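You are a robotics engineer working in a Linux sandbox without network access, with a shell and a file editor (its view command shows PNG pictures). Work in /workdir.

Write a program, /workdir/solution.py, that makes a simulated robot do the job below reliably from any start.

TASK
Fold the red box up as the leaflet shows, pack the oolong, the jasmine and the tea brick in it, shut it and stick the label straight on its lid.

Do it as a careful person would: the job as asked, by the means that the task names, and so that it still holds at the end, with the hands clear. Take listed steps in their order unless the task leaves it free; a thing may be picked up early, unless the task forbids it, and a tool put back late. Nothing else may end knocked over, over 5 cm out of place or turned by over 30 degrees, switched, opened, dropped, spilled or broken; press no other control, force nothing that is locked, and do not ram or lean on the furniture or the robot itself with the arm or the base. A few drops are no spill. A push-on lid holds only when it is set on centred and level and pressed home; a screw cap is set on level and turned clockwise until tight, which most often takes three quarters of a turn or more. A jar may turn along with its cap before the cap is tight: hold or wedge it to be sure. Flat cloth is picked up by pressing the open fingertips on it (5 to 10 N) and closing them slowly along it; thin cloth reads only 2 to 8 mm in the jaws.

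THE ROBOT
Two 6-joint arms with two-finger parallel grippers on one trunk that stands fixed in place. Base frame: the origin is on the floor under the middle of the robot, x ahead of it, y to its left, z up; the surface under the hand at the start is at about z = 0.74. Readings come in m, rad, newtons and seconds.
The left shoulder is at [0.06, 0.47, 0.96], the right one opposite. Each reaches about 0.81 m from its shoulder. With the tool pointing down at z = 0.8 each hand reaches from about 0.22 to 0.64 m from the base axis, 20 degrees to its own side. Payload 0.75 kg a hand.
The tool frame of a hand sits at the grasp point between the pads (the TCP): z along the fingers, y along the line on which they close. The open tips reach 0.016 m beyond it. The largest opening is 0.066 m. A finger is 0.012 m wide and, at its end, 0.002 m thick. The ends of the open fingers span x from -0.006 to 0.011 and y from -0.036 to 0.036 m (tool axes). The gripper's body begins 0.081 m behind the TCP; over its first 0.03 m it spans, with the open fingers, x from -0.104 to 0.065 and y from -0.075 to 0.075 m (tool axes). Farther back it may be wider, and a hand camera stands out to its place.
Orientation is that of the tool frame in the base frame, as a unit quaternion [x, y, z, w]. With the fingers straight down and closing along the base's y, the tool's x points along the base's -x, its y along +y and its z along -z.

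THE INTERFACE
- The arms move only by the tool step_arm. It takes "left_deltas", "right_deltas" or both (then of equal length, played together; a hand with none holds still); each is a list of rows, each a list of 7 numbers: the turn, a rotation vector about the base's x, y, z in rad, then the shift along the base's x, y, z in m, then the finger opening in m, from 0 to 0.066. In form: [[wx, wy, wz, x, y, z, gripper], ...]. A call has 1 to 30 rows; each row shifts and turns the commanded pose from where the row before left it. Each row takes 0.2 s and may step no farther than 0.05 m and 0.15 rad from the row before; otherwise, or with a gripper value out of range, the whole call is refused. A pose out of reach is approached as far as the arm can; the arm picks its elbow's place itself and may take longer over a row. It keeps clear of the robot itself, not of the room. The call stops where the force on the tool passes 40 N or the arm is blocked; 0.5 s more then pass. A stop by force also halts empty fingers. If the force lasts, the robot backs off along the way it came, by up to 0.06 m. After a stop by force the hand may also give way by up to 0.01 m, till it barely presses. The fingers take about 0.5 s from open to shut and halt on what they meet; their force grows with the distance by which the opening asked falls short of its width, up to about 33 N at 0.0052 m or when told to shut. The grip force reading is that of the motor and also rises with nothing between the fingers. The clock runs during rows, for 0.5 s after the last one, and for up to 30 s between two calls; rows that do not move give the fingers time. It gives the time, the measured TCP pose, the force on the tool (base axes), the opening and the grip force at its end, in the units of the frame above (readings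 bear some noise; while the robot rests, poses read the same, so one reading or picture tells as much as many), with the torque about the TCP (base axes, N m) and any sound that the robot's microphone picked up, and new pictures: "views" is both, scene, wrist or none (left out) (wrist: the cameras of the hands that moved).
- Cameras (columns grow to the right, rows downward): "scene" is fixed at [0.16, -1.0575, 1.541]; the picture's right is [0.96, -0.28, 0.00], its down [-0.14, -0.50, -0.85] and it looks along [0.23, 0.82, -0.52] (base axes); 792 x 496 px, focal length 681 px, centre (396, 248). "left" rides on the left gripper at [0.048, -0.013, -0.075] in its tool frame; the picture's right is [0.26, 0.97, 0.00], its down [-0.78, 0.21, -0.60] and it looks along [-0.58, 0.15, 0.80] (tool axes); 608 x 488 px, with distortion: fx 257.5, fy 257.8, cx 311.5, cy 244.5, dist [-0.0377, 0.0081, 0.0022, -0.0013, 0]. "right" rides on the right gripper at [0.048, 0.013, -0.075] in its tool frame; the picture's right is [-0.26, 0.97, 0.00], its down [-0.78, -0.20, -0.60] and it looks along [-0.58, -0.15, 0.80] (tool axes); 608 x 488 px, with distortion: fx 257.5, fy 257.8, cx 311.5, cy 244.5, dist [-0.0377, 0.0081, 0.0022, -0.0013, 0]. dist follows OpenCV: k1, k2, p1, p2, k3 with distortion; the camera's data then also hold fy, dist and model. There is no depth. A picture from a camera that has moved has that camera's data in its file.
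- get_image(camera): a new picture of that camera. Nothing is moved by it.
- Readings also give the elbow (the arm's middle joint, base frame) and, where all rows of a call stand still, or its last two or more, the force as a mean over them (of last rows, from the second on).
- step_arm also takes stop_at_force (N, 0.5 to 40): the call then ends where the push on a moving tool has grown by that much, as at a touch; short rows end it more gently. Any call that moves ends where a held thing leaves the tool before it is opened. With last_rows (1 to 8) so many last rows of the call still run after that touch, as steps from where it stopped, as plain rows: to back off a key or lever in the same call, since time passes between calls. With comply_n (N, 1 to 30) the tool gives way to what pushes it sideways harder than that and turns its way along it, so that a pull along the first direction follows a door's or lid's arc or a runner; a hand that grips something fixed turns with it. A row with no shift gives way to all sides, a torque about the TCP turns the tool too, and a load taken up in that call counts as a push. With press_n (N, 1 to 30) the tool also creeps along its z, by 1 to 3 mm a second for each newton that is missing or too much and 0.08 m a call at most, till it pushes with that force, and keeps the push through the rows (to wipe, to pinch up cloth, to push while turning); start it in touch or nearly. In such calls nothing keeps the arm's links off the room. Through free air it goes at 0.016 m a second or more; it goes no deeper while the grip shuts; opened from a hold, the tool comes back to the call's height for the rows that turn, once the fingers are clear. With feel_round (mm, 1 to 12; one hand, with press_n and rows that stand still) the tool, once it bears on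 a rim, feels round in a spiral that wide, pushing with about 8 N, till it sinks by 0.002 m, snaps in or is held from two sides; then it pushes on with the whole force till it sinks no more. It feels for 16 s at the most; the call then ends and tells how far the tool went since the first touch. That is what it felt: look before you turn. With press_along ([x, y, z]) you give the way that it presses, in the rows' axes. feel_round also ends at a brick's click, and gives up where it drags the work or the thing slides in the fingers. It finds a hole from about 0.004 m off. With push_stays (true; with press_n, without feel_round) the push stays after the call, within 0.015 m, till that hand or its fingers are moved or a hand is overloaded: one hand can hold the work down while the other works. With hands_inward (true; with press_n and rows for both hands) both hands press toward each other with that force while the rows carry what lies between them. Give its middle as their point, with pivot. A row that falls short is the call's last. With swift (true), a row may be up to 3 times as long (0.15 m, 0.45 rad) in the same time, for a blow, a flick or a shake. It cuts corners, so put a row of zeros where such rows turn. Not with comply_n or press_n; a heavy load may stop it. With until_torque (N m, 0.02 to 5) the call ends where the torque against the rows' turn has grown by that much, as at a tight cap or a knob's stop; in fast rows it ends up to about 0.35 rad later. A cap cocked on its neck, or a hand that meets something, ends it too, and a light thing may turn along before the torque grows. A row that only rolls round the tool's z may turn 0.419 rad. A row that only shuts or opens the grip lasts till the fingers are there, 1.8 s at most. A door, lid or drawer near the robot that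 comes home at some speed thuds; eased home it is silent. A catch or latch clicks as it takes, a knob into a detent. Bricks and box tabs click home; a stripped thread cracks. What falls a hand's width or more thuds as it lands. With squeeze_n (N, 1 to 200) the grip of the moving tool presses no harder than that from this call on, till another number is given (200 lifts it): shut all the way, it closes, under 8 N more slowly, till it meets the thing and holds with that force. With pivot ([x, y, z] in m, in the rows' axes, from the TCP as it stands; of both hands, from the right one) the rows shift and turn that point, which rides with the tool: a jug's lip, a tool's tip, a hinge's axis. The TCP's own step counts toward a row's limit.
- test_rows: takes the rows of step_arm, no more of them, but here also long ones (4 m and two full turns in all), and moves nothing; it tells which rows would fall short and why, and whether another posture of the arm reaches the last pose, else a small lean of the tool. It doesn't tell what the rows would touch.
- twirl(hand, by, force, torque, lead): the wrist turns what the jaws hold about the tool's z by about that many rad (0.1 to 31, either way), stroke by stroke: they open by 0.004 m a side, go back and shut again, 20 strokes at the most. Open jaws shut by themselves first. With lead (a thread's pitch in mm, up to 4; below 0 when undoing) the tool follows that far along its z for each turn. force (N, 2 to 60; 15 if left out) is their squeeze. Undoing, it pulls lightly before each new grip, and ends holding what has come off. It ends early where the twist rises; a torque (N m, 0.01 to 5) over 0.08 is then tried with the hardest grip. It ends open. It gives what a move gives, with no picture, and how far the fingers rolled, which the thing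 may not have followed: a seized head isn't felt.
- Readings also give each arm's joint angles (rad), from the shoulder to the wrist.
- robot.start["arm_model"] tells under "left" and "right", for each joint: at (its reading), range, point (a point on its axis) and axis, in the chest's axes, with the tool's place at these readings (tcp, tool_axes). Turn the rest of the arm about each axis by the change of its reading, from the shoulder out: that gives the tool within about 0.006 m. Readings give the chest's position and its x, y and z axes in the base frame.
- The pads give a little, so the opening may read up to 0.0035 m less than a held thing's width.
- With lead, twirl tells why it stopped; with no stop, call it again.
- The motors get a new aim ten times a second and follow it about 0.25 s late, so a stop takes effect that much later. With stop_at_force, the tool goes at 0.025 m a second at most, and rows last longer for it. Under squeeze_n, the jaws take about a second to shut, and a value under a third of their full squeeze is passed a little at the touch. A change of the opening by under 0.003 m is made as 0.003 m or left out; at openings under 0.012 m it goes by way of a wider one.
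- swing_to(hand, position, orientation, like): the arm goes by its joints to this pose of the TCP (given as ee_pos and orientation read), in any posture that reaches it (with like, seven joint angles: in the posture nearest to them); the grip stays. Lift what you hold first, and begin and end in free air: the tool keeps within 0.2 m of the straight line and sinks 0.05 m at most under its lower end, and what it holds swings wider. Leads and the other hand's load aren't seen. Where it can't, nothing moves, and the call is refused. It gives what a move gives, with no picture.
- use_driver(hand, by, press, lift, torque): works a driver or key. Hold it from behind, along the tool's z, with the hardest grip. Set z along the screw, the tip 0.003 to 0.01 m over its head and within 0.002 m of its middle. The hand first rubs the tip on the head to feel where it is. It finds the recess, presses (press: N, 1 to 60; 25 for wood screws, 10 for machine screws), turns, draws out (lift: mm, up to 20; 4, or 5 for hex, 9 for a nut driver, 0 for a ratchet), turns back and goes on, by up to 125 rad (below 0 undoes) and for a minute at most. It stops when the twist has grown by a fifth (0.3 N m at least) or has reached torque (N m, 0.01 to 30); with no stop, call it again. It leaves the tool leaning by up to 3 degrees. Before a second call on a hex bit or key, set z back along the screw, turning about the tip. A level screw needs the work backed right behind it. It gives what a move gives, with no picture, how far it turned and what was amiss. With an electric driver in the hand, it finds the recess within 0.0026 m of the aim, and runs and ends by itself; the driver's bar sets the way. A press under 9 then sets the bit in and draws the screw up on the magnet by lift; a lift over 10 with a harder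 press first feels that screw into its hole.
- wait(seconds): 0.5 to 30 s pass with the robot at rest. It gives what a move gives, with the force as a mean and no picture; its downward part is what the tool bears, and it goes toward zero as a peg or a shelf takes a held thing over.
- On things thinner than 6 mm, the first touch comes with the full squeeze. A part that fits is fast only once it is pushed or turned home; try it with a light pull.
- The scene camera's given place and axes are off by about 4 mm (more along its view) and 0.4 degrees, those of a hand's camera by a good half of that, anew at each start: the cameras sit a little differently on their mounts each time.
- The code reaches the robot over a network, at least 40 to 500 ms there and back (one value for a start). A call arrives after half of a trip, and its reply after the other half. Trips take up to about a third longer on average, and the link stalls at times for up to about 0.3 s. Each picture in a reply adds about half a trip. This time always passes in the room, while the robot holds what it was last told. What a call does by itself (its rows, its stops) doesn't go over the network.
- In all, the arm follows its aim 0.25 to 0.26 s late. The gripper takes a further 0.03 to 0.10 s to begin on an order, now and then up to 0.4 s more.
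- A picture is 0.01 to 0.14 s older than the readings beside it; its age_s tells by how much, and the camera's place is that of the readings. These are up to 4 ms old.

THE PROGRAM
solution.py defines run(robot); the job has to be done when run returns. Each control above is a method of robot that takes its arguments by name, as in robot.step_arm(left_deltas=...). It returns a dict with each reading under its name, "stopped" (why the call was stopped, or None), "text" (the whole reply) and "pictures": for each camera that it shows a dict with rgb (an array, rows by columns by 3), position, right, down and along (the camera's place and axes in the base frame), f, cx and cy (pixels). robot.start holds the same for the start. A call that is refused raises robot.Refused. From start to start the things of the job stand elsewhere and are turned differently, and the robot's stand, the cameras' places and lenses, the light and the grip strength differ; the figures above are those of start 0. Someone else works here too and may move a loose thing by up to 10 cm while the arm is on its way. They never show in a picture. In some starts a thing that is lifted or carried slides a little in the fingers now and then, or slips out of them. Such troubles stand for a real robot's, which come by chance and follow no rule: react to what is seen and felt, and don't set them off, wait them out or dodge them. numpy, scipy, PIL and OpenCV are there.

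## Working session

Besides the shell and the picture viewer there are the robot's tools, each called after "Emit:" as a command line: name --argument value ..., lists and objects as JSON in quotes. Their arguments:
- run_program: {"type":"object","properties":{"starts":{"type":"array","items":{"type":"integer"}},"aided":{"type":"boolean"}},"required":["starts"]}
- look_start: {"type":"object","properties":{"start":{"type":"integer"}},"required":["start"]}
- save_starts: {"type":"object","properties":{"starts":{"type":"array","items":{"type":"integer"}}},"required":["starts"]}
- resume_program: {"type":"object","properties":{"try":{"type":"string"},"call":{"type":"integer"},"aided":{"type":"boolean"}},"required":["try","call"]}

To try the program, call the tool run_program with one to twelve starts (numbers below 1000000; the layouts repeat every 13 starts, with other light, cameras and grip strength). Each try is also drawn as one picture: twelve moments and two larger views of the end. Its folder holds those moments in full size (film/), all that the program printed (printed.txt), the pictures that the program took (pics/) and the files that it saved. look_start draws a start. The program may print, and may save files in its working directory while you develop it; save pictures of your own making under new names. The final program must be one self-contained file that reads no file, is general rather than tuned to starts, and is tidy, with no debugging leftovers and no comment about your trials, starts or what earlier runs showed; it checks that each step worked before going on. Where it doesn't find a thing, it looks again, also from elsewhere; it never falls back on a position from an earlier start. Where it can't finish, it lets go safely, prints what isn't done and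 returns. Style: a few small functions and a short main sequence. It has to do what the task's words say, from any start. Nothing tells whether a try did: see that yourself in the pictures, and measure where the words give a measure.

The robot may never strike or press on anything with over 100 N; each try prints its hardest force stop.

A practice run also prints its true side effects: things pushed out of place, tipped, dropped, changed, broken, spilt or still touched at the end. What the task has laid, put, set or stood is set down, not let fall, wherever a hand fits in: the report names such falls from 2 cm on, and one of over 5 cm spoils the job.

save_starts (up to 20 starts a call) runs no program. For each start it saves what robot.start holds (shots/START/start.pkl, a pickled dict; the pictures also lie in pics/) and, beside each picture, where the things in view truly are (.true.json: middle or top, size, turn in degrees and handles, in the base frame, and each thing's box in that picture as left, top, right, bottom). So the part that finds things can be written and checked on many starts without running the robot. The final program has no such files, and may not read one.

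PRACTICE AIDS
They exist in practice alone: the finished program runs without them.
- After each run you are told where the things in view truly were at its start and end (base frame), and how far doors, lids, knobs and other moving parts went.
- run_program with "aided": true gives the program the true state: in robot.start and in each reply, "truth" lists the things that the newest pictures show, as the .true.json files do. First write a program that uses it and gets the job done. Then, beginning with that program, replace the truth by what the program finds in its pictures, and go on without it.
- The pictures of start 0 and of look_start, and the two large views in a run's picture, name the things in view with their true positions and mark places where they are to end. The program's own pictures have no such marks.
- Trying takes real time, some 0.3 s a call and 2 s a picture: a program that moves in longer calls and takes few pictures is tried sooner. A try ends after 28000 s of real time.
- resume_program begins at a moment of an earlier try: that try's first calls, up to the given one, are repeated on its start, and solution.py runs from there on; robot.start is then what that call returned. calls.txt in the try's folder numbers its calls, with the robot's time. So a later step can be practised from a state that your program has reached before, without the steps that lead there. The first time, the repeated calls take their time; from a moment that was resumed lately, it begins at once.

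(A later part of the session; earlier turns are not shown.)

Emit:
resume_program --try "036_start7" --call 260 --aided true

```text
start 7: the program ran to its end; ended at 602 s after 46 calls; force stops 0; side effects: gift box is still touched; gift box left back ear is still touched; gift box right inner is still touched; gift box left side is still touched; picture: runs/037_start7/film.png
truly, at the start (base frame, m): red box middle [0.358, -0.025, 0.741], turned -88.0 degrees; oolong middle [0.382, 0.275, 0.758], turned -54.0 degrees; red box inside top [0.362, -0.025, 0.743], turned -88.0 degrees; jasmine middle [0.301, 0.354, 0.758], turned 36.0 degrees; tea brick middle [0.54, 0.345, 0.751], turned 130.0 degrees; label middle [0.579, -0.317, 0.815], turned -82.0 degrees; red box front wall middle [0.281, -0.029, 0.741], turned to 0.0 degrees (shut 90.0, open 0.0); red box right outer wall middle [0.363, -0.144, 0.741], turned to -0.0 degrees (shut 90.0, open 0.0); red box right front ear middle [0.287, -0.141, 0.741], turned to -0.0 degrees (shut 90.0, open 0.0); red box back wall middle [0.435, -0.022, 0.741], turned to -0.0 degrees (shut 90.0, open 0.0); red box right wall top middle [0.364, -0.173, 0.741], turned to -0.0 degrees (shut 90.0, open 0.0); red box right back ear middle [0.438, -0.134, 0.741], turned to 0.0 degrees (shut 90.0, open 0.0); red box right inner wall middle [0.365, -0.201, 0.741], turned to 0.0 degrees (shut 90.0, open 0.0); red box left outer wall middle [0.353, 0.094, 0.741], turned to -0.0 degrees (shut 90.0, open 0.0); red box left front ear middle [0.278, 0.084, 0.741], turned to -0.0 degrees (shut 90.0, open 0.0); red box lid middle [0.51, -0.019, 0.741], turned to -0.0 degrees (shut 90.0, open 0.0)
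truly, at the end (base frame, m): red box middle [0.381, 0.027, 0.742], turned -93.0 degrees; oolong middle [0.406, 0.418, 0.758], turned -53.0 degrees; red box inside top [0.385, 0.027, 0.743], turned -93.0 degrees; jasmine middle [0.301, 0.354, 0.758], turned 36.0 degrees; tea brick middle [0.54, 0.345, 0.751], turned 130.0 degrees; label middle [0.579, -0.317, 0.815], turned -82.0 degrees; red box right front ear middle [0.345, -0.061, 0.767], turned to 89.1 degrees (shut 90.0, open 0.0); red box right inner wall middle [0.376, -0.051, 0.778], turned to 110.0 degrees (shut 90.0, open 0.0); red box left back ear middle [0.416, 0.115, 0.766], turned to 88.8 degrees (shut 90.0, open 0.0); red box right outer wall middle [0.375, -0.067, 0.767], turned to 87.2 degrees (shut 90.0, open 0.0); red box right wall top middle [0.376, -0.066, 0.796], turned to 39.3 degrees (shut 90.0, open 0.0); red box left outer wall middle [0.388, 0.146, 0.742], turned to 0.3 degrees (shut 90.0, open 0.0); red box left front ear middle [0.356, 0.119, 0.767], turned to 88.2 degrees (shut 90.0, open 0.0); red box right back ear middle [0.405, -0.065, 0.766], turned to 89.2 degrees (shut 90.0, open 0.0); red box left wall top middle [0.39, 0.175, 0.742], turned to 0.5 degrees (shut 90.0, open 0.0); red box left inner wall middle [0.391, 0.201, 0.75], turned to 18.7 degrees (shut 90.0, open 0.0)
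truly, parts that move: red box front wall turns from 90 (shut) to 0 (open) degrees: 0 at the start, 0 to 85.8 on the way, 85.8 at the end; red box right outer wall turns from 90 (shut) to 0 (open) degrees: -0 at the start, -0 to 90.6 on the way, 87.2 at the end; red box right front ear turns from 90 (shut) to 0 (open) degrees: -0 at the start, -9.4 to 150.1 on the way, 89.1 at the end; red box back wall turns from 90 (shut) to 0 (open) degrees: -0 at the start, -0 to 89.4 on the way, 89 at the end; red box right wall top turns from 90 (shut) to 0 (open) degrees: -0 at the start, -0.7 to 56.3 on the way, 39.3 at the end; red box right back ear turns from 90 (shut) to 0 (open) degrees: 0 at the start, -9.6 to 148.8 on the way, 89.2 at the end; red box right inner wall turns from 90 (shut) to 0 (open) degrees: 0 at the start, 0 to 138.3 on the way, 110 at the end; red box left outer wall turns from 90 (shut) to 0 (open) degrees: -0 at the start, -0 to 4.7 on the way, 0.3 at the end
  width 0.0027
[0] stroked bearL=88 bearR=86 fearL=88 fearR=85 innerL=19 innerR=19 ([0.383, 0.027, 0.741], -92.0, 0) l[-92  11   7]e[-1 -2  1] r[ 93 -15  13]e[2 3 1]
[1] front bearL=88 bearR=86 fearL=88 fearR=85 innerL=19 ([0.383, 0.027, 0.742], -92.0, 0) l[-92  11   7]e[-1 -2  1] r[ 92 -16  73]e[ 1  2 -2]
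   see [(6, 1.5)] innerR=20/19 [ -3.    0.8 -24.6]
[2] caught bearL=89 bearR=86 fearL=88 fearR=85 innerL=19 innerR=54 outerR=7 topR=12 ([0.384, 0.029, 0.741], -92.0, 0) l[-94  12   7]e[-3 -2  1] r[153 -20  30]e[3 2 0]
  width 0.0019
[3] raised bearL=89 fearL=88 fearR=89 innerL=19 innerR=19 outerL=3 outerR=86 ([0.383, 0.029, 0.746], -93.0, 3) l[-93  12   7]e[-2 -2  1] r[ 90 -23  86]e[ 3 -1  0]
[4] let back=89 bearL=89 fearL=88 innerL=19 innerR=29 ([0.383, 0.028, 0.743], -93.0, 1) l[-93  12   7]e[-2 -2  1]
CKPT raisedR call 286
[5] up bearL=89 fearL=88 fearR=89 innerL=19 innerR=40 outerR=84 topR=4 ([0.383, 0.028, 0.741], -93.0, 0) l[-93  12   7]e[-2 -2  1] r[114 -22  83]e[2 0 1]
[6] down bearL=89 bearR=90 fearL=88 fearR=90 innerL=19 innerR=116 outerR=90 topR=12 ([0.383, 0.028, 0.741], -93.0, 0) l[-93  12   7]e[-2 -2  1] r[ 87 -21  34]e[0 1 2]
[7] near bearL=89 bearR=90 fearL=88 fearR=90 innerL=19 innerR=135 outerR=91 topR=25 ([0.383, 0.028, 0.741], -93.0, 0) l[-93  12   7]e[-2 -2  1] r[ 84 -20  28]e[-2  2  5]
  width 0.0109
[8] pinched bearL=89 bearR=90 fearL=88 fearR=90 innerL=19 innerR=128 outerR=91 topR=45 ([0.383, 0.028, 0.741], -93.0, 0) l[-93  12   7]e[-2 -2  1] r[ 88 -21  28]e[-2  1  4]
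  width 0.0104
[9] dragged bearL=89 bearR=90 fearL=88 fearR=90 innerL=19 innerR=122 outerR=90 topR=55 ([0.381, 0.027, 0.741], -93.0, 0) l[-92  11   7]e[-1 -2  1] r[ 89 -25  21]e[-1 -3 -1]
  width 0.0097
[10] dragged bearL=89 bearR=90 fearL=88 fearR=90 innerL=19 innerR=122 outerR=90 topR=56 ([0.381, 0.027, 0.741], -93.0, 0) l[-92  11   7]e[-1 -3  1] r[ 90 -24  24]e[ 0 -2  2]
CKPT sideR call 304
[11] open bearL=89 bearR=89 fearL=88 fearR=89 innerL=19 innerR=110 outerR=87 topR=39 ([0.381, 0.027, 0.742], -93.0, 0) l[-92  11   7]e[-1 -3  1] r[ 89 -22  27]e[-1  0  1]
```

```bash
cd /workdir && ls && cat mk.sh && wc -l *.py
```

```text
an1.py
an2.py
an3.py
an4.py
an5.py
an6.py
an7.py
base.py
cal.pkl
chk.py
core.py
dev.py
e.py
geo.py
job.py
kin.py
mk.sh
mont.py
pics
rect.py
room.py
runs
shots
solution.py
start0
sv.sh
t.py
t2.py
v
vis.py
# mk.sh X.py [checkpoint.pkl]
cat core.py vis.py room.py dev.py geo.py job.py > solution.py
python3 -c "
import sys,pickle
f=sys.argv[1] if len(sys.argv)>1 else None
print('RESUME='+(repr(open(f,'rb').read()) if f else 'None'))
if f: print('resume at call',pickle.load(open(f,'rb'))['n'],file=sys.stderr)" $2 >> solution.py
cat $1 >> solution.py
    13 an1.py
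    22 an2.py
    30 an3.py
    23 an4.py
    15 an5.py
    41 an6.py
    19 an7.py
    36 base.py
    32 chk.py
   252 core.py
    67 dev.py
     7 e.py
    43 geo.py
   159 job.py
    23 kin.py
    14 mont.py
    33 rect.py
    86 room.py
   744 solution.py
    17 t.py
     2 t2.py
   129 vis.py
  1807 total
```

```bash
cd /workdir && cat core.py
```

```text
import numpy as np, time, pickle, cv2
from scipy.spatial.transform import Rotation as Rot
from scipy.sparse.csgraph import dijkstra
np.set_printoptions(precision=1,suppress=True,linewidth=200)
TABLE=0.74
OPEN=0.066
UP=np.array([0,0,1.])
def rx(a): c,s=np.cos(a),np.sin(a); return np.array([[1,0,0],[0,c,-s],[0,s,c]])
def ry(a): c,s=np.cos(a),np.sin(a); return np.array([[c,0,s],[0,1,0],[-s,0,c]])
def rz(a): c,s=np.cos(a),np.sin(a); return np.array([[c,-s,0],[s,c,0],[0,0,1]])
def expm(w): return cv2.Rodrigues(np.asarray(w,float))[0]
def logm(R): return Rot.from_matrix(R).as_rotvec()
def wrap(a): return (a+np.pi)%(2*np.pi)-np.pi
def unit(v): v=np.asarray(v,float); return v/np.linalg.norm(v)
def frame(z,x):
    z=unit(z); x=np.array(x,float); x=unit(x-z*(x@z))
    return np.c_[x,np.cross(z,x),z]
def framey(z,y):
    z=unit(z); y=np.array(y,float); y=unit(y-z*(y@z))
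    return np.c_[np.cross(y,z),y,z]
class Failed(Exception): pass
# ---------------------------------------------------------------- arms
L1,L2,L3,BEND=np.hypot(0.06,0.3),0.3,0.1997,np.arctan2(0.06,0.3)
TOOL=np.array([[0,0,1.],[0,1,0],[-1,0,0]])
TIP=np.array([0.0035,0,0.016])
LO=np.array([-3.03,-1.8,0.3,-3.03,-1.8,-3.03]); HI=np.array([3.03,1.19,3.08,3.03,2.17,3.03])
def fk(side,q):
    R=rz(-side*q[0])@ry(q[1]); p=np.array([0.06,0.47*side,0.96])+R@np.array([0.06,0,0.3])
    R=R@ry(q[2]-np.pi/2); p=p+R[:,0]*L2
    R=R@rx(-side*q[3])@ry(q[4])@rx(-side*q[5]); p=p+R[:,0]*L3
    return p,R@TOOL
def ik(side,p,R,near):
    w=p-R[:,2]*L3-np.array([0.06,0.47*side,0.96])
    r=np.hypot(w[0],w[1]); c=(r*r+w[2]**2-L1*L1-L2*L2)/(2*L1*L2)
    if c>1: return None
    e=np.arccos(c)
    q0=-side*np.arctan2(w[1],w[0]); q1=np.arctan2(r,w[2])-np.arctan2(L2*np.sin(e),L1+L2*c)-BEND; q2=e+BEND
    M=(rz(-side*q0)@ry(q1+q2-np.pi/2)).T@R@TOOL.T
    b=np.arccos(np.clip(M[0,0],-1,1)); a=-side*np.arctan2(M[1,0],-M[2,0]); g=-side*np.arctan2(M[0,1],M[0,2])
    sols=[q for q in (np.array([q0,q1,q2,a,b,g]),np.array([q0,q1,q2,wrap(a+np.pi),-b,wrap(g+np.pi)])) if (q>LO).all() and (q<HI).all()]
    return min(sols,key=lambda q:np.abs(q-near).sum()) if sols else None
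def levers(side,q):
    """How the fingertips move with each joint, 6 by 3."""
    def tip(q): p,R=fk(side,q); return p+R@TIP
    p=tip(q)
    return np.array([(tip(q+d*1e-4)-p)/1e-4 for d in np.eye(6)])
def _slab(*rows): return np.array([(x,y,z) for z,x0,x1,y0,y1 in rows for x in (x0,x1) for y in (y0,y1)])/1000
FINGER=[_slab((17,-2,9.5,-1,4),(-9,-11,14.5,1,15)),_slab((-9,-11,14.5,1,15),(-45,-20,21,3,34),(-66,-20,21,3,36))]
SAG=np.array([0,0.035,0.04,0.06,0.012,0])
STIFF=np.array([43,265,227,10.4,37.1,10.4])
class Arm:
    def __init__(s,rig,name,side):
        s.rig,s.name,s.side=rig,name,side
        s.block=slice(0,15) if side>0 else slice(15,30)
        s.read(rig.robot.start)
        s.cmd=fk(side,s.q+SAG*levers(side,s.q)[:,2])
        s.dead=np.array([3,17,6.5,4,4,4])*1e-3; s.bias=np.zeros(6); s.way=np.zeros(6)
        s.aim=s.q.copy(); s.lead=s.q.copy(); s.grip=OPEN; s.push=np.zeros(3); s.load=0.
    def read(s,r):
        s.q=np.delete(r[s.name+'_joint angles'],2); s.width=r[s.name+'_gripper_width']; s.force=np.array(r[s.name+'_wrist_force']); s.torque=np.array(r.get(s.name+'_ft_torque',[0,0,0]))
    def tool(s,q,x=None):
        c=(s.rig.x if x is None else x)[s.block]; p,R=fk(s.side,q+c[:6])
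        return p+c[6:9],R
    def tip(s,q=None):
        p,R=s.tool(s.q if q is None else q)
        return p+R@TIP,R
    def solve(s,p,R,near=None):
        c=s.rig.x[s.block]; q=ik(s.side,p-R@TIP-c[6:9],R,s.aim if near is None else near)
        return None if q is None else q-c[:6]
    def plan(s,poses,step,turn,joint):
        """Joint aims and openings, one a row, through the given fingertip poses."""
        out=[]; q=s.aim; g0=s.grip; F0=s.push
        for pose in poses:
            p,R=pose[:2]; g=pose[2] if len(pose)>2 and pose[2] is not None else g0; F=np.array(pose[3],float) if len(pose)>3 else np.zeros(3); p0,R0=s.tip(q); w=logm(R@R0.T)
            end=s.solve(p,R,pose[4] if len(pose)>4 else q)
            if end is None: raise Failed(f'the {s.name} hand cannot reach {np.round(p*1000)}')
            if joint:
                n=int(np.ceil(max(np.abs(end-q)[:3].sum()*0.5/step,np.abs(end-q)[3:].max()/0.15,1)))
                fine=[s.tip(q+(end-q)*f) for f in np.linspace(0,1,n+1)]
                n=int(np.ceil(n*max(1,max(np.linalg.norm(logm(a[1]@b[1].T)) for a,b in zip(fine,fine[1:]))/turn)))
                qs=[q+(end-q)*(k+1)/n for k in range(n)]
            else:
                n=int(np.ceil(max(np.linalg.norm(p-p0)/step,np.linalg.norm(w)/turn,np.linalg.norm(F-F0)/3,1e-3))); qs=[]
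                for k in range(n):
                    f=(k+1)/n; q=s.solve(p0+(p-p0)*f,expm(w*f)@R0,q)
                    if q is None: raise Failed(f'the {s.name} hand cannot get to {np.round(p*1000)}')
                    qs.append(q)
            out+=[(a,g0+(g-g0)*(k+1)/n,F0+(F-F0)*(k+1)/n) for k,a in enumerate(qs)]; q=qs[-1]; g0=g; F0=F
        return out
    def follow(s,q,poses):
        """The joint angles along the poses from q on, or None where the wrist cannot follow them."""
        qs=[q]
        for a,b in zip(poses,poses[1:]):
            w=logm(b[1]@a[1].T); n=int(np.linalg.norm(w)/.12)+1
            for f in np.arange(1,n+1)/n:
                qs.append(s.solve(a[0]+f*(b[0]-a[0]),expm(f*w)@a[1],qs[-1]))
                if qs[-1] is None or np.abs(qs[-1]-qs[-2]).max()>1: return None
        qs=np.array(qs)
        return qs if (qs>LO).all() and (qs<HI).all() else None
    def postures(s,poses):
        q=s.solve(*poses[0][:2])
        return [] if q is None else [qs for qs in (s.follow(q,poses),s.follow(flipped(q),poses)) if qs is not None]
    def posture(s,poses):
        """Joint angles for the first pose from which the wrist can follow the rest without turning over."""
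        options=s.postures(poses)
        if not options: raise Failed(f'the {s.name} hand cannot make the move from {np.round(poses[0][0]*1000)}')
        return min(options,key=lambda qs:np.abs(qs[0]-s.aim).sum()+3*(qs[0,4]<0)+20*max(0,np.abs(qs[:,[3,5]]).max()-2.75))[0]
    def swing(s,q):
        """By the joints to q, which also gives the arm a known command again."""
        J=levers(s.side,q); s.way=np.sign(q-s.q); p,R=fk(s.side,q+SAG*J[:,2]+s.bias+s.dead*s.way)
        r=s.rig.robot.swing_to(hand=s.name,position=p.tolist(),orientation=Rot.from_matrix(R).as_quat().tolist(),like=np.insert(q,2,0).tolist())
        s.read(r); s.cmd,s.aim,s.lead,s.push=(p,R),q.copy(),q.copy(),np.zeros(3)
        if r['stopped']: s.resync(); raise Failed(f'the {s.name} hand met something on its way')
        if getattr(s.rig,'loud',0): print('    swing',np.degrees(q),np.degrees(s.q))
    def row(s,q,g,F):
        """One row of step_arm, led by the joints' friction and sag."""
        J=levers(s.side,q); lead=q+J@F/STIFF
        s.way=np.clip(s.way+(lead-s.lead)/0.0015,-1,1); s.aim,s.lead,s.grip,s.push=q,lead,g,F
        p,R=fk(s.side,lead+SAG*J[:,2]+s.bias+s.dead*s.way)
        w,d=logm(R@s.cmd[1].T),p-s.cmd[0]
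        w*=min(1,0.149/max(np.linalg.norm(w),1e-9)); d*=min(1,0.049/max(np.linalg.norm(d),1e-9))
        s.cmd=(s.cmd[0]+d,expm(w)@s.cmd[1])
        return [*w,*d,float(np.clip(g,0,OPEN))]
    def resync(s):
        s.cmd=fk(s.side,s.q); s.aim=s.q.copy(); s.lead=s.q.copy(); s.push=np.zeros(3); s.way[:]=0
    def learn(s):
        e=s.aim-s.q
        if np.abs(e[[3,5]]).max()>0.025 and abs(s.q[4])<0.45: e[[3,5]]=0
        e=np.clip(e,-0.015,0.015)*(np.abs(s.way)>0.99)
        s.bias+=0.6*e; s.dead=np.clip(s.dead+0.2*e*s.way,0.001,0.025)
    def at(s,u,v,w): return s.rig.at(-s.side*u,v,w)
    def dir(s,u,v,w): return s.rig.box()[0]@unit([-s.side*u,v,w])
    def pose(s,point,back,camera,grip=None,push=(0,0,0)):
        return s.at(*point),frame(-s.dir(*back),s.dir(*camera)),grip,s.dir(*push)*np.linalg.norm(push) if any(push) else np.zeros(3)
    def error(s): return s.tip()[0]-s.tip(s.aim)[0]
class Rig:
    def __init__(s,robot):
        s.robot=robot; s.reply=robot.start
        arm=[0.02,0.01,0.012,0.045,0.025,0.04]+[0.004]*3+[0.0025]*3+[0.003]*3
        s.x=np.zeros(39); s.P=np.diag(np.array(arm*2+[0.006]*3+[0.006]*3+[0.02,0.02,0.1])**2)
        s.left,s.right=Arm(s,'left',1),Arm(s,'right',-1); s.arms=(s.left,s.right)
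        s.ang={}; s.fixed={}
    def other(s,a): return s.left if a is s.right else s.right
    def call(s,**k):
        s.reply=r=s.robot.step_arm(views='none',**k)
        for a in s.arms: a.read(r)
        if r['stopped']:
            print('STOPPED',r['stopped'])
            for a in s.arms:
                if a.name+'_deltas' in k: a.resync()
        for a in s.arms:
            if abs(a.q[3]-a.aim[3])>2.4: print('FLIPPED',a.name); a.aim,a.lead=flipped(a.aim),flipped(a.lead)
        if getattr(s,'loud',0): print('   ',s.robot.n,*[f"{a.name[0]} F{a.force@s.box()[0]} T{np.array(r[a.name+'_ft_torque'])@s.box()[0]*100} w{a.width*1000:.1f} g{r[a.name+'_finger_force']} p{s.local(a.tip()[0])} e{a.error()@s.box()[0]*1000} r{np.degrees(logm(a.tip()[1]@a.tip(a.aim)[1].T))@s.box()[0]}" for a in s.arms if a.name+'_deltas' in k])
        if 'sound' in r['text'] or 'heard' in r['text']: print('SOUND',[l for l in r['text'].split('\n') if 'sound' in l or 'heard' in l])
        return r
    def move(s,paths,step=0.025,turn=0.11,joint=False,free=True,hold=0,**opts):
        plans={a:a.plan(p if isinstance(p,list) else [p],step,turn,joint) for a,p in paths.items()}
        n=max(map(len,plans.values()))+hold
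        for k in range(0,n,30):
            if s.call(**{a.name+'_deltas':[a.row(*p[min(i,len(p)-1)]) for i in range(k,min(n,k+30))] for a,p in plans.items()},**opts)['stopped']: return False
        if free:
            for a in plans: a.learn()
        return True
    def settle(s,a,tol=0.0012,tries=3):
        for _ in range(tries):
            if np.linalg.norm(a.error())<tol: break
            e=a.aim-a.q; a.way=np.where(np.abs(e)>0.0015,np.sign(e),a.way*0.5)
            s.call(**{a.name+'_deltas':[a.row(a.aim,a.grip,a.push)]}); a.learn()
    # ------------------------------------------------------------ seeing
    def box(s,x=None):
        b=(s.x if x is None else x)[36:]
        return rz(b[2]),np.array([b[0],b[1],TABLE+CARD/2])
    def at(s,u,v,w=0.):
        R,t=s.box()
        return t+R@np.array([u,v,w])/1000-UP*CARD/2
    def local(s,p):
        R,t=s.box()
        return (p-t+UP*CARD/2)@R*1000
    def camera(s,view,x):
        if view.arm is None: return view.p0+x[30:33],expm(x[33:36])@view.R0
        a=view.arm; c=x[a.block]; p0,R0=fk(a.side,view.q); p,R=a.tool(view.q,x)
        return p+R@((view.p0-p0)@R0+c[9:12]),R@expm(c[12:15])@R0.T@view.R0
    def look(s,arm=None,pic=None):
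        name=arm.name if arm else 'scene'
        if pic is None:
            r=s.robot.get_image(camera=name); pic=r['pictures'][name]; s.truth=r.get('truth')
        v=View(pic); v.arm=arm; v.q=arm.q.copy() if arm else None; v.p0,v.R0=v.p,v.R
        v.p,v.R=s.camera(v,s.x)
        if arm:
            p,R=arm.tool(v.q)
            for k in (1,-1):
                for part in FINGER:
                    hull=cv2.convexHull(v.project(p+((part+[0,arm.width/2,0])*[1,k,1])@R.T).astype(np.int32))
                    cv2.fillConvexPoly(v.hidden,hull,1)
        v.classify()
        return v
    def match(s,views,box,ang):
        """How much of the red in the views a box in this place and fold accounts for."""
        poses=panel_poses(ang); R,t=s.box(np.r_[s.x[:36],box])
        return np.mean([(v.kind*cover(v,v.R.T@R,(t-v.p)@v.R,poses)).sum()/max((v.kind>0).sum(),200) for v in views])
    def search(s,views,box,free,reach):
        names=list(free); x=np.r_[box,[s.ang.get(n,0.) for n in names]]; x0=x.copy(); spread=np.array([free[n] for n in names],float)
        def score(x): return s.match(views,x[:3],{**s.ang,**dict(zip(names,x[3:]))})-0.002*np.sum(((x-x0)[3:]/spread)**2)
        step=np.r_[reach,reach,reach/0.12,spread]; best=score(x)
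        while step[0]>0.0008:
            start=x
            for d in np.diag(step):
                for y in (x+d,x-d):
                    c=score(y)
                    if c>best: x,best=y,c; break
            if x is start: step/=2
            elif (c:=score(2*x-start))>best: x,best=2*x-start,c
        return best,x[:3],dict(zip(names,x[3:]))
    def jacobian(s,fun):
        y=fun(s.x)
        return y,np.stack([(fun(s.x+d*1e-5)-y)/1e-5 for d in np.eye(len(s.x))],1)
    def update(s,H,S,dy,C):
        K=s.P@H.T@np.linalg.inv(S); s.x=s.x+K@dy; s.P=s.P-K@(S-C)@K.T
    def loosen(s,shift,turn):
        s.P[36:,36:]+=np.diag([shift,shift,turn])**2
    def track(s,view,free={},commit=True):
        view.p,view.R=s.camera(view,s.x); Rb,tb=s.box()
        A0,o0=view.R.T@Rb,(tb-view.p)@view.R
        def rel(x):
            (p,R),(Rb,tb)=s.camera(view,x),s.box(x); D=R.T@Rb@A0.T
            return np.r_[logm(D),(tb-p)@R-D@o0]
        _,H=s.jacobian(rel)
        S=H@s.P@H.T+np.diag([0.005]*3+[0.0008]*3 if view.arm else [0.0003]*3+[0.0003]*3)**2
        f=fit_box(view,A0,o0,S,s.ang,free)
        if f and commit and f['n']>=30:
            s.update(H,S,f['x'][:6],f['cov'][:6,:6]); s.ang=f['ang']; view.p,view.R=s.camera(view,s.x)
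        return f
    def fit_fingers(s,view):
        a=view.arm; f=np.linspace(.15,.85,8)[:,None]; P=[]; side=[]
        for k in (1,-1):
            A,B=np.array([8.4,32.4*k,16]),np.array([-1,32.4*k,16]); O=A+[0,2.9*k,0]
            for p,q in ((O+[5.1,10.7*k,-25],O),(A,B),(B,B+[-9.2,2.6*k,-25])): P.append(p+f*(q-p)); side.append(k)
        P=np.array(P)/1000
        def pixels(x):
            p,R=a.tool(view.q,x); c,Rc=s.camera(view,x)
            return view.pix((p+P@R.T-c)@Rc)
        px=pixels(s.x); t=px[:,-1]-px[:,0]; t*=(np.array(side)/np.linalg.norm(t,axis=1))[:,None]
        N=np.repeat(np.c_[-t[:,1],t[:,0]],len(f),0); px=px.reshape(-1,2)
        y,H=s.jacobian(lambda x:(pixels(x).reshape(-1,2)*N).sum(1)); S0=H@s.P@H.T; r=np.zeros(len(y))
        for reach in (22,12,6,3):
            d=np.arange(-reach,reach+.1,.5); L=px[:,None]+N[:,None]*(r[:,None]+d)[...,None]
            b0,b1=sample(view.bright,L-N[:,None]),sample(view.bright,L+N[:,None]); sc=(b1-b0)*(b0<90)
            z=r+d[sc.argmax(1)]
            for c in (reach,reach/2,reach/4):
                noise=np.diag(np.where(sc.max(1)>12,1.+(c/3)**2,1e6)*(1+((z-r)/c)**2)**2); r=S0@np.linalg.solve(S0+noise,z)
        K=s.P@H.T@np.linalg.inv(S0+noise); s.x=s.x+K@z; s.P=s.P-K@H@s.P
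        return int((np.abs(z-r)<1).sum())
```

```bash
cd /workdir && cat geo.py job.py
```

```text
W3=np.array([0,0,1.])
def cs(deg): return np.cos(np.radians(deg)),np.sin(np.radians(deg))
def crease_pose(a,heel,out,cam,skew,angle,width,lift=0.,grip=None,push=0.):
    """One fingertip at heel, the other one width away on a panel that has risen by angle."""
    out,cam=np.array(out,float),np.array(cam,float); c,s=cs(angle); ck,sk=cs(skew)
    span=out*c+W3*s; normal=W3*c-out*s
    point=np.array([*heel,2.6+lift])+span*width/2+normal*4.7*abs(sk)
    return a.pose(point,normal*ck+cam*sk,cam,width/1000 if grip is None else grip,(0,0,-push))
def astride(a,panel,ang,point,slant,cam,grip,away=0.,push=(0,0,0)):
    """The fingers on either face of a panel, the tips at point, the hand lying in its plane."""
    R,t=panel_poses(ang)[panel]; c,s=cs(slant); back=R@[c,s,0]
    return a.pose(R@[*point,0]+t*1000+W3*1.3+back*away,back,cam*(R@[-s,c,0]),grip,push)
def ear_pose(a,v,wall,ear,grip,away=0.,push=(0,0,0),slant=28,point=(112,78)):
    name,panel=('back','bearR') if v>0 else ('front','fearR')
    return astride(a,panel,{name:wall,panel:ear},(point[0],v*point[1]),v*slant,-v,grip,away,push)
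def att(az,tilt,roll):
    """A hand's back and camera directions: it leans by tilt toward az; at roll 0 the camera is on its low side."""
    M=rz(np.radians(az))@ry(np.radians(tilt))@rz(np.radians(roll))
    return M[:,2],M[:,0]
def hold_pose(a,u,v,lean,lift=0.,push=0.):
    return a.pose((u,v,5+lift),*att(*lean),.004,(0,0,-push))
def ear_point(v,ear,clear=5.5,r=33,z=18):
    c,s=cs(ear)
    return (90+r*c+clear*s,v*(54-r*s+clear*c),z)
def mix(a,b,f): return np.add(a,np.subtract(b,a)*np.clip(f,0,1))
def ear_poses(a,v,angles,P):
    out=[]
    for t in angles:
        c,s=cs(t)
        out.append(a.pose(ear_point(v,t,z=P[0]),*att(*mix(P[1:4],P[4:7],t/146)),0.,(-s,-v*c,0)))
    return out
SIDE=[-22,6,1]
def side_pose(a,u,z,tilt,width,tip=0,grip=None,push=(0,0,0)):
    """Across the side wall, leaning outward by tilt; u and z place the outer (tip 1) or inner (-1) fingertip."""
    c,s=cs(tilt); cl,sl=cs(SIDE[1]); d=-tip*width/2
    return a.pose((u+c*d,SIDE[0],z-s*d),(s*cl,-sl,c*cl),np.multiply((s*sl,cl,c*sl),SIDE[2]),width/1000 if grip is None else grip,push)
def side_grip(a,outer,top,inner,width=0,r=28):
    R,t=panel_poses({'outerR':outer,'topR':top,'innerR':inner})['innerR']; u,_,z=R[:,0]*(151+r)+t*1000
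    return side_pose(a,u,z+1.3,90-outer-top-inner,width)
CATCH=((208,6,46),(193,6,42),(186,13,36),(176,21,28),(164,27,18),(155,29,12))
RAISE=((0,0,84),(30,3,55),(60,5,30),(88,5,13))
ROLL=((172,76,62),(150,78,62),(125,86,62),(100,88,62),(82,84,62),(66,72,62),(58,57,62),(56,44,62),(57,34,60),(58,32,38),(66,26,30),(76,24,20))
EAR_LEAN={1:(20,-5,37,124,-8,42,82),-1:(22,10,35,60,10,40,78)}
def rest_pose(a): return a.pose((205,-60,160),*att(-20,4,-10),OPEN)
def rest(g,*arms):
    for a in arms: travel(g,a,rest_pose(a))
def backed(pose,d): return (pose[0]-pose[1][:,2]*d,*pose[1:3])
def raised(pose,d): return (pose[0]+UP*d,*pose[1:3])
def opened(pose,grip): return (*pose[:2],grip)
def own(a,name): return name+a.name[0].upper()
def report(g,tag,fs,free):
    t=true_box(g.truth); A=true_angles(g.truth)
    print('  ',tag,[f and (f['n'],round(f['rms'],1)) for f in fs],*[f"{k}={g.ang.get(k,0):.0f}/{A.get(k,np.nan):.0f}" for k in free],'' if t is None else (g.x[36:]-t)*1000)
def see(g,*arms,**free):
    fs=[]
    for a in arms:
        v=g.look(a); f=g.track(v,free); fs.append(f)
        if f: cv2.imwrite(f'o{g.robot.n:03d}.png',overlay(v,f['A'],f['o'],f['ang']))
    if any(not f or f['n']<40 or f['rms']>1.25 for f in fs): report(g,'see',fs,free)
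def locate(g,*arms,**free):
    views=[]; T=[]
    for a in arms: views.append(g.look(a)); T+=g.truth or []
    g.truth=T
    score,box,ang=g.search(views,g.x[36:],free,.016)
    g.x[36:]=box; g.ang.update(ang); g.loosen(.004,.03); fs=[]
    for v in views:
        f=g.track(v,{n:4 for n in free}); fs.append(f)
        if f: cv2.imwrite(f'o{g.robot.n:03d}{v.arm.name[0] if v.arm else "s"}.png',overlay(v,f['A'],f['o'],f['ang']))
    report(g,f'locate {score:.2f}',fs,free)
def lever_up(g,arms,name,edge,span,out,cam,skew,angle):
    """Pin the card with one finger and roll the panel up by its edge with the other."""
    heel=np.array(edge)-np.array(out[:2])*span; roll={a:-3.5 for a in arms}
    def pose(turn,width,**k): return {a:crease_pose(a,heel,out,cam,skew,roll[a]+turn,width,**k) for a in arms}
    def path(way,**k): return g.move({a:[w[a] for w in way] for a in arms},**k)
    wide=span+4; tight=(span-8)/1000
    for a in arms: travel(g,a,pose(0,wide,lift=60)[a],[pose(k,wide)[a] for k in (0,angle)])
    locate(g,*arms)
    g.move(pose(0,wide,lift=22),step=.015); see(g,*arms)
    g.move(pose(0,wide,lift=8),step=.004)
    for a in arms: g.settle(a)
    g.move(pose(0,wide,lift=1,push=11),free=False)
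    for _ in range(9):
        outer=[a for a in arms if a.torque@np.cross(UP,a.dir(*out))<.25]
        if not outer: break
        for a in outer: roll[a]+=.6
        g.move(pose(0,wide,lift=1,push=11),free=False)
    path([pose(k,span,lift=1,push=11,grip=tight) for k in (0,0,0,0,0,.5,1,2,4)],free=False,squeeze_n=6); w=np.array([a.width for a in arms])*1000
    path([pose(angle,span-3,lift=1,push=11,grip=tight)],free=False,turn=.06,squeeze_n=7,hold=3); g.robot.wait(seconds=6)
    print('  width',span,list(roll.values()),w,np.array([a.width for a in arms])*1000)
    path([pose(angle*.6,span-2,lift=1,push=8,grip=tight)],free=False,turn=.1)
    path([pose(angle*.6,wide,lift=k) for k in (2,6,30)],free=False,step=.012,squeeze_n=200)
    g.move(pose(0,wide,lift=60),step=.02,turn=.14)
    for a in arms: g.ang[own(a,name)]=20
    locate(g,*arms,**{own(a,name):10 for a in arms})
def hold(g,a,u,v,lean):
    travel(g,a,hold_pose(a,u,v,lean,90),[hold_pose(a,u,v,lean)]); see(g,a)
    g.move({a:hold_pose(a,u,v,lean,8)},step=.015); g.move({a:hold_pose(a,u,v,lean,0,11)},free=False)
def let_go(g,a):
    p,R=a.tip(a.aim); g.move({a:[(p+UP*.002,R),(p+UP*.09,R)]},free=False,step=.02); rest(g,a)
def sweep(g,a,poses,limit,force=0.):
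    """Push along the poses with as much force as it takes to keep up with them."""
    for p,R,grip,n in poses:
        if not g.move({a:(p,R,grip,n*force)},free=False,step=.012): raise Failed(f'the {a.name} hand was stopped')
        J=levers(a.side,a.q)@n; lag=-a.error()@n
        force=float(np.clip(force+lag/(J@(J/STIFF)),0,limit)); print(f'   lag {lag*1000:.1f} f {force:.1f}',end='')
    print()
    return force
def wall_names(a,v): return ('back',own(a,'bear')) if v>0 else ('front',own(a,'fear'))
def low_pose(a,v,wall,grip,away=0.): return ear_pose(a,v,wall,46-wall/12,grip,away,slant=15 if v>0 else 6,point=(113,80))
OVER=((56,22),(75,13),(90,5),(105,-5),(120,-14),(135,-21),(149,-27))
def high_pose(a,v,wall,grip,away=0.,push=0.): return ear_pose(a,v,wall,np.interp(wall,*zip(*OVER)),grip,away,(0,0,-push),34 if v>0 else 27,(116,84))
def crease_ear(g,a,v): lever_up(g,[a],'bear' if v>0 else 'fear',(138.5,71*v),56,(1,0,0),(0,-1,0),22 if v>0 else 12,42)
def lift_wall(g,a,v):
    name,ear=wall_names(a,v); top=64 if v>0 else 54
    travel(g,a,low_pose(a,v,0,.044,50),[low_pose(a,v,w,0) for w in (0,30,top)]); see(g,a,**{ear:4})
    g.move({a:low_pose(a,v,0,.044,20)},step=.012); see(g,a,**{ear:4})
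    g.move({a:low_pose(a,v,0,.044,2)},step=.008)
    g.move({a:low_pose(a,v,0,0)},free=False,hold=2,squeeze_n=200); print('  width',a.width)
    g.move({a:[low_pose(a,v,w,0) for w in np.linspace(0,top,5)]},free=False,turn=.08); g.robot.wait(seconds=6); truth(g,'lifted',g.other(a))
    g.move({a:low_pose(a,v,top*.62,0)},free=False,turn=.08)
    g.move({a:low_pose(a,v,top*.62,.04)},free=False,hold=1); g.move({a:low_pose(a,v,top*.62,.04,55)},step=.015)
    g.ang[name]=top*.55; g.ang[ear]=24; locate(g,a,**{name:8,ear:5})
def turn_wall(g,a,v):
    name,ear=wall_names(a,v); b=g.other(a)
    travel(g,a,high_pose(a,v,56,.056,55),[high_pose(a,v,w,0) for w,_ in OVER]); see(g,a,**{name:4,ear:4})
    g.move({a:high_pose(a,v,50,.056,20)},step=.012); see(g,a,**{name:4,ear:4})
    g.move({a:high_pose(a,v,50,.056)},step=.008); g.move({a:high_pose(a,v,56,0)},free=False,hold=2,squeeze_n=200); print('  width',a.width)
    g.ang[name]=56; let_go(g,b)
    g.move({a:[high_pose(a,v,w,0,push=4) for w,_ in OVER[1:]]},free=False,turn=.09); g.robot.wait(seconds=12); truth(g,'over',b)
    g.move({a:[high_pose(a,v,w,0) for w,_ in OVER[:1:-1]]},free=False,turn=.12)
    g.move({a:high_pose(a,v,90,.05)},free=False,hold=1); g.move({a:high_pose(a,v,90,.05,60)},step=.015)
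    g.ang[name]=85; g.ang[ear]=0; rest(g,a); locate(g,*g.arms,**{name:8,ear:6})
def finger(a,xy,z,push=(0,0,0)):
    return np.array([*xy[:2],TABLE+z]),frame([.05,-.12*a.side,-1],[-.5,a.side,0]),.004,np.array(push,float)
def drag(g,points,goal):
    """Press a fingertip of each hand on the card and move it to goal."""
    b0=g.x[36:].copy(); pivot=np.array([0,.04,0]); d=np.array(goal)-b0
    def spot(p,f):
        c0,c1=(np.r_[b[:2],0]+rz(b[2])@pivot for b in (b0,goal))
        return c0+f*(c1-c0)+rz(b0[2]+f*d[2])@(np.r_[p,0]/1000-pivot)
    press=dict(free=False,press_n=3,press_along=[0,0,-1])
    for a,p in points.items(): travel(g,a,finger(a,spot(p,0),.05))
    g.move({a:finger(a,spot(p,0),.011) for a,p in points.items()},step=.015)
    g.move({a:finger(a,spot(p,0),.007) for a,p in points.items()},hold=3,**press)
    n=int(max(np.linalg.norm(spot(p,1)-spot(p,0)) for p in points.values())/.012)+1
    def pull(p,f): return 2*unit(spot(p,f)-spot(p,f-.02))
    g.move({a:[finger(a,spot(p,f),.007,pull(p,f)) for f in np.arange(1,n+1)/n] for a,p in points.items()},step=.02,**press)
    print('  lag',*[a.error()*1000 for a in points])
    g.move({a:finger(a,a.tip()[0],.06) for a in points},free=False,step=.012)
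    for a in points: a.swing(a.solve(*finger(a,a.tip()[0],.1)[:2]))
    g.x[36:]=goal; rest(g,*g.arms); locate(g,*g.arms)
def grasp_pose(a,xy,z,yaw,lean,grip):
    home=unit([.06-xy[0],.47*a.side-xy[1],0]); c,s=cs(lean)
    return np.array([*xy[:2],TABLE+z]),framey(-UP*c-home*s,[-np.sin(yaw),np.cos(yaw),0]),grip
def park(g,a,name,to):
    x=g.things[name]; h=SIZE[name][2]; others=np.vstack([p for n,p in g.fixed.items() if n!=name])
    yaw=max(np.radians(range(0,360,30)),key=lambda y:merit(a,[grasp_pose(a,p,h-.022,y,0,OPEN) for p in (x,to)],others))
    travel(g,a,grasp_pose(a,x,h+.04,yaw,0,OPEN)); g.move({a:grasp_pose(a,x,h-.022,yaw,0,OPEN)},step=.012)
    g.move({a:grasp_pose(a,x,h-.022,yaw,0,0)},free=False,hold=3,squeeze_n=20); print('  width',a.width)
    g.move({a:[grasp_pose(a,x,h-.012,yaw,0,0),grasp_pose(a,to,h-.012,yaw,0,0),grasp_pose(a,to,h-.023,yaw,0,0)]},free=False,step=.012)
    g.move({a:grasp_pose(a,to,h-.023,yaw,0,OPEN)},free=False,hold=2,squeeze_n=200); g.move({a:grasp_pose(a,to,h+.04,yaw,0,OPEN)}); put_down(g,name,to,0)
def fold_ear(g,a,v):
    name=wall_names(a,v)[1]; P=EAR_LEAN[v]; wall=wall_names(a,v)[0]
    first=ear_poses(a,v,[-32],P)[0]; arc=ear_poses(a,v,(0,25,50,75,95,115,132,146,146),P)
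    travel(g,a,backed(first,.06),[first,*arc]); see(g,a,**{name:5,wall:3})
    g.move({a:first[:3]},step=.012)
    sweep(g,a,arc,6); g.robot.wait(seconds=8); truth(g,name,a)
    way=[p[:3] for p in ear_poses(a,v,(130,110,90,70,55),P)]
    g.move({a:way+[backed(way[-1],.07)]},free=False,step=.012); g.ang[name]=82; truth(g,name,a)
def raise_side(g,a):
    names=[own(a,n) for n in ('outer','top','inner')]
    catch=[side_pose(a,u,z,6,w,1) for u,z,w in CATCH]; up=[side_grip(a,*k) for k in RAISE]
    travel(g,a,raised(catch[0],.05),catch+up); see(g,a,**{names[2]:4})
    g.move({a:raised(catch[0],.006)},step=.012); g.settle(a)
    g.move({a:catch},step=.005,free=False); truth(g,'caught',a)
    g.move({a:up[0]},free=False,hold=2,squeeze_n=200); print('  width',a.width)
    g.move({a:up[1:]},free=False,step=.01); g.robot.wait(seconds=6); truth(g,'raised',a)
    back=side_grip(a,58,3,24); g.move({a:[side_grip(a,72,4,18),back]},free=False,step=.012)
    g.move({a:opened(back,.05)},free=False,hold=1); g.move({a:raised(opened(back,.05),.045)})
    g.ang.update(zip(names,(50,3,25))); truth(g,'let',a)
def roll_side(g,a):
    names=[own(a,n) for n in ('outer','top','inner')]
    way=[side_pose(a,u,z,4,w,-1) for u,z,w in ROLL]
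    travel(g,a,raised(way[0],.05),way); g.move({a:way[0]})
    g.move({a:way[1:5]},free=False,step=.008); truth(g,'up',a)
    g.move({a:way[5:9]},free=False,step=.006); truth(g,'down',a)
    g.move({a:way[9:]},free=False,step=.004); truth(g,'near',a)
    g.move({a:side_pose(a,90,24,4,0)},free=False,hold=4,squeeze_n=200); print('  width',a.width); truth(g,'pinched',a)
    for k in range(2):
        g.move({a:side_pose(a,90,36,4,16)},free=False,hold=2); g.move({a:side_pose(a,90,36,4,0)},free=False,hold=5,squeeze_n=8)
        g.move({a:side_pose(a,90,22,4,0,push=(0,0,-10))},free=False,step=.004,hold=2); print('  width',a.width); truth(g,'dragged',a)
    g.ang.update(zip(names,(90,90,90)))
def stroke_pose(a,v,slant,z,grip,push=0.):
    c,s=cs(slant)
    return a.pose((90.5,v,z),(.03,-s,c),(0,c,s),grip,(0,0,-push))
def stroke(g,a,v,slant,z,to,push):
    """Draw a folded ear down between the pads, which pulls its wall upright."""
    g.move({a:stroke_pose(a,v,slant,z,.03)},step=.012); g.settle(a)
    g.move({a:stroke_pose(a,v,slant,z,.014)},free=False,hold=1); g.move({a:stroke_pose(a,v,slant,z,0)},free=False,hold=9,squeeze_n=4); print('  width',a.width)
    g.move({a:[stroke_pose(a,v,slant,to+2,0,5),stroke_pose(a,v,slant,to,0,push)]},free=False,step=.004); truth(g,'stroked',a)
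def unstroke(g,a,v,slant,z):
    g.move({a:stroke_pose(a,v,slant,z,.03)},free=False,hold=2,squeeze_n=200)
```

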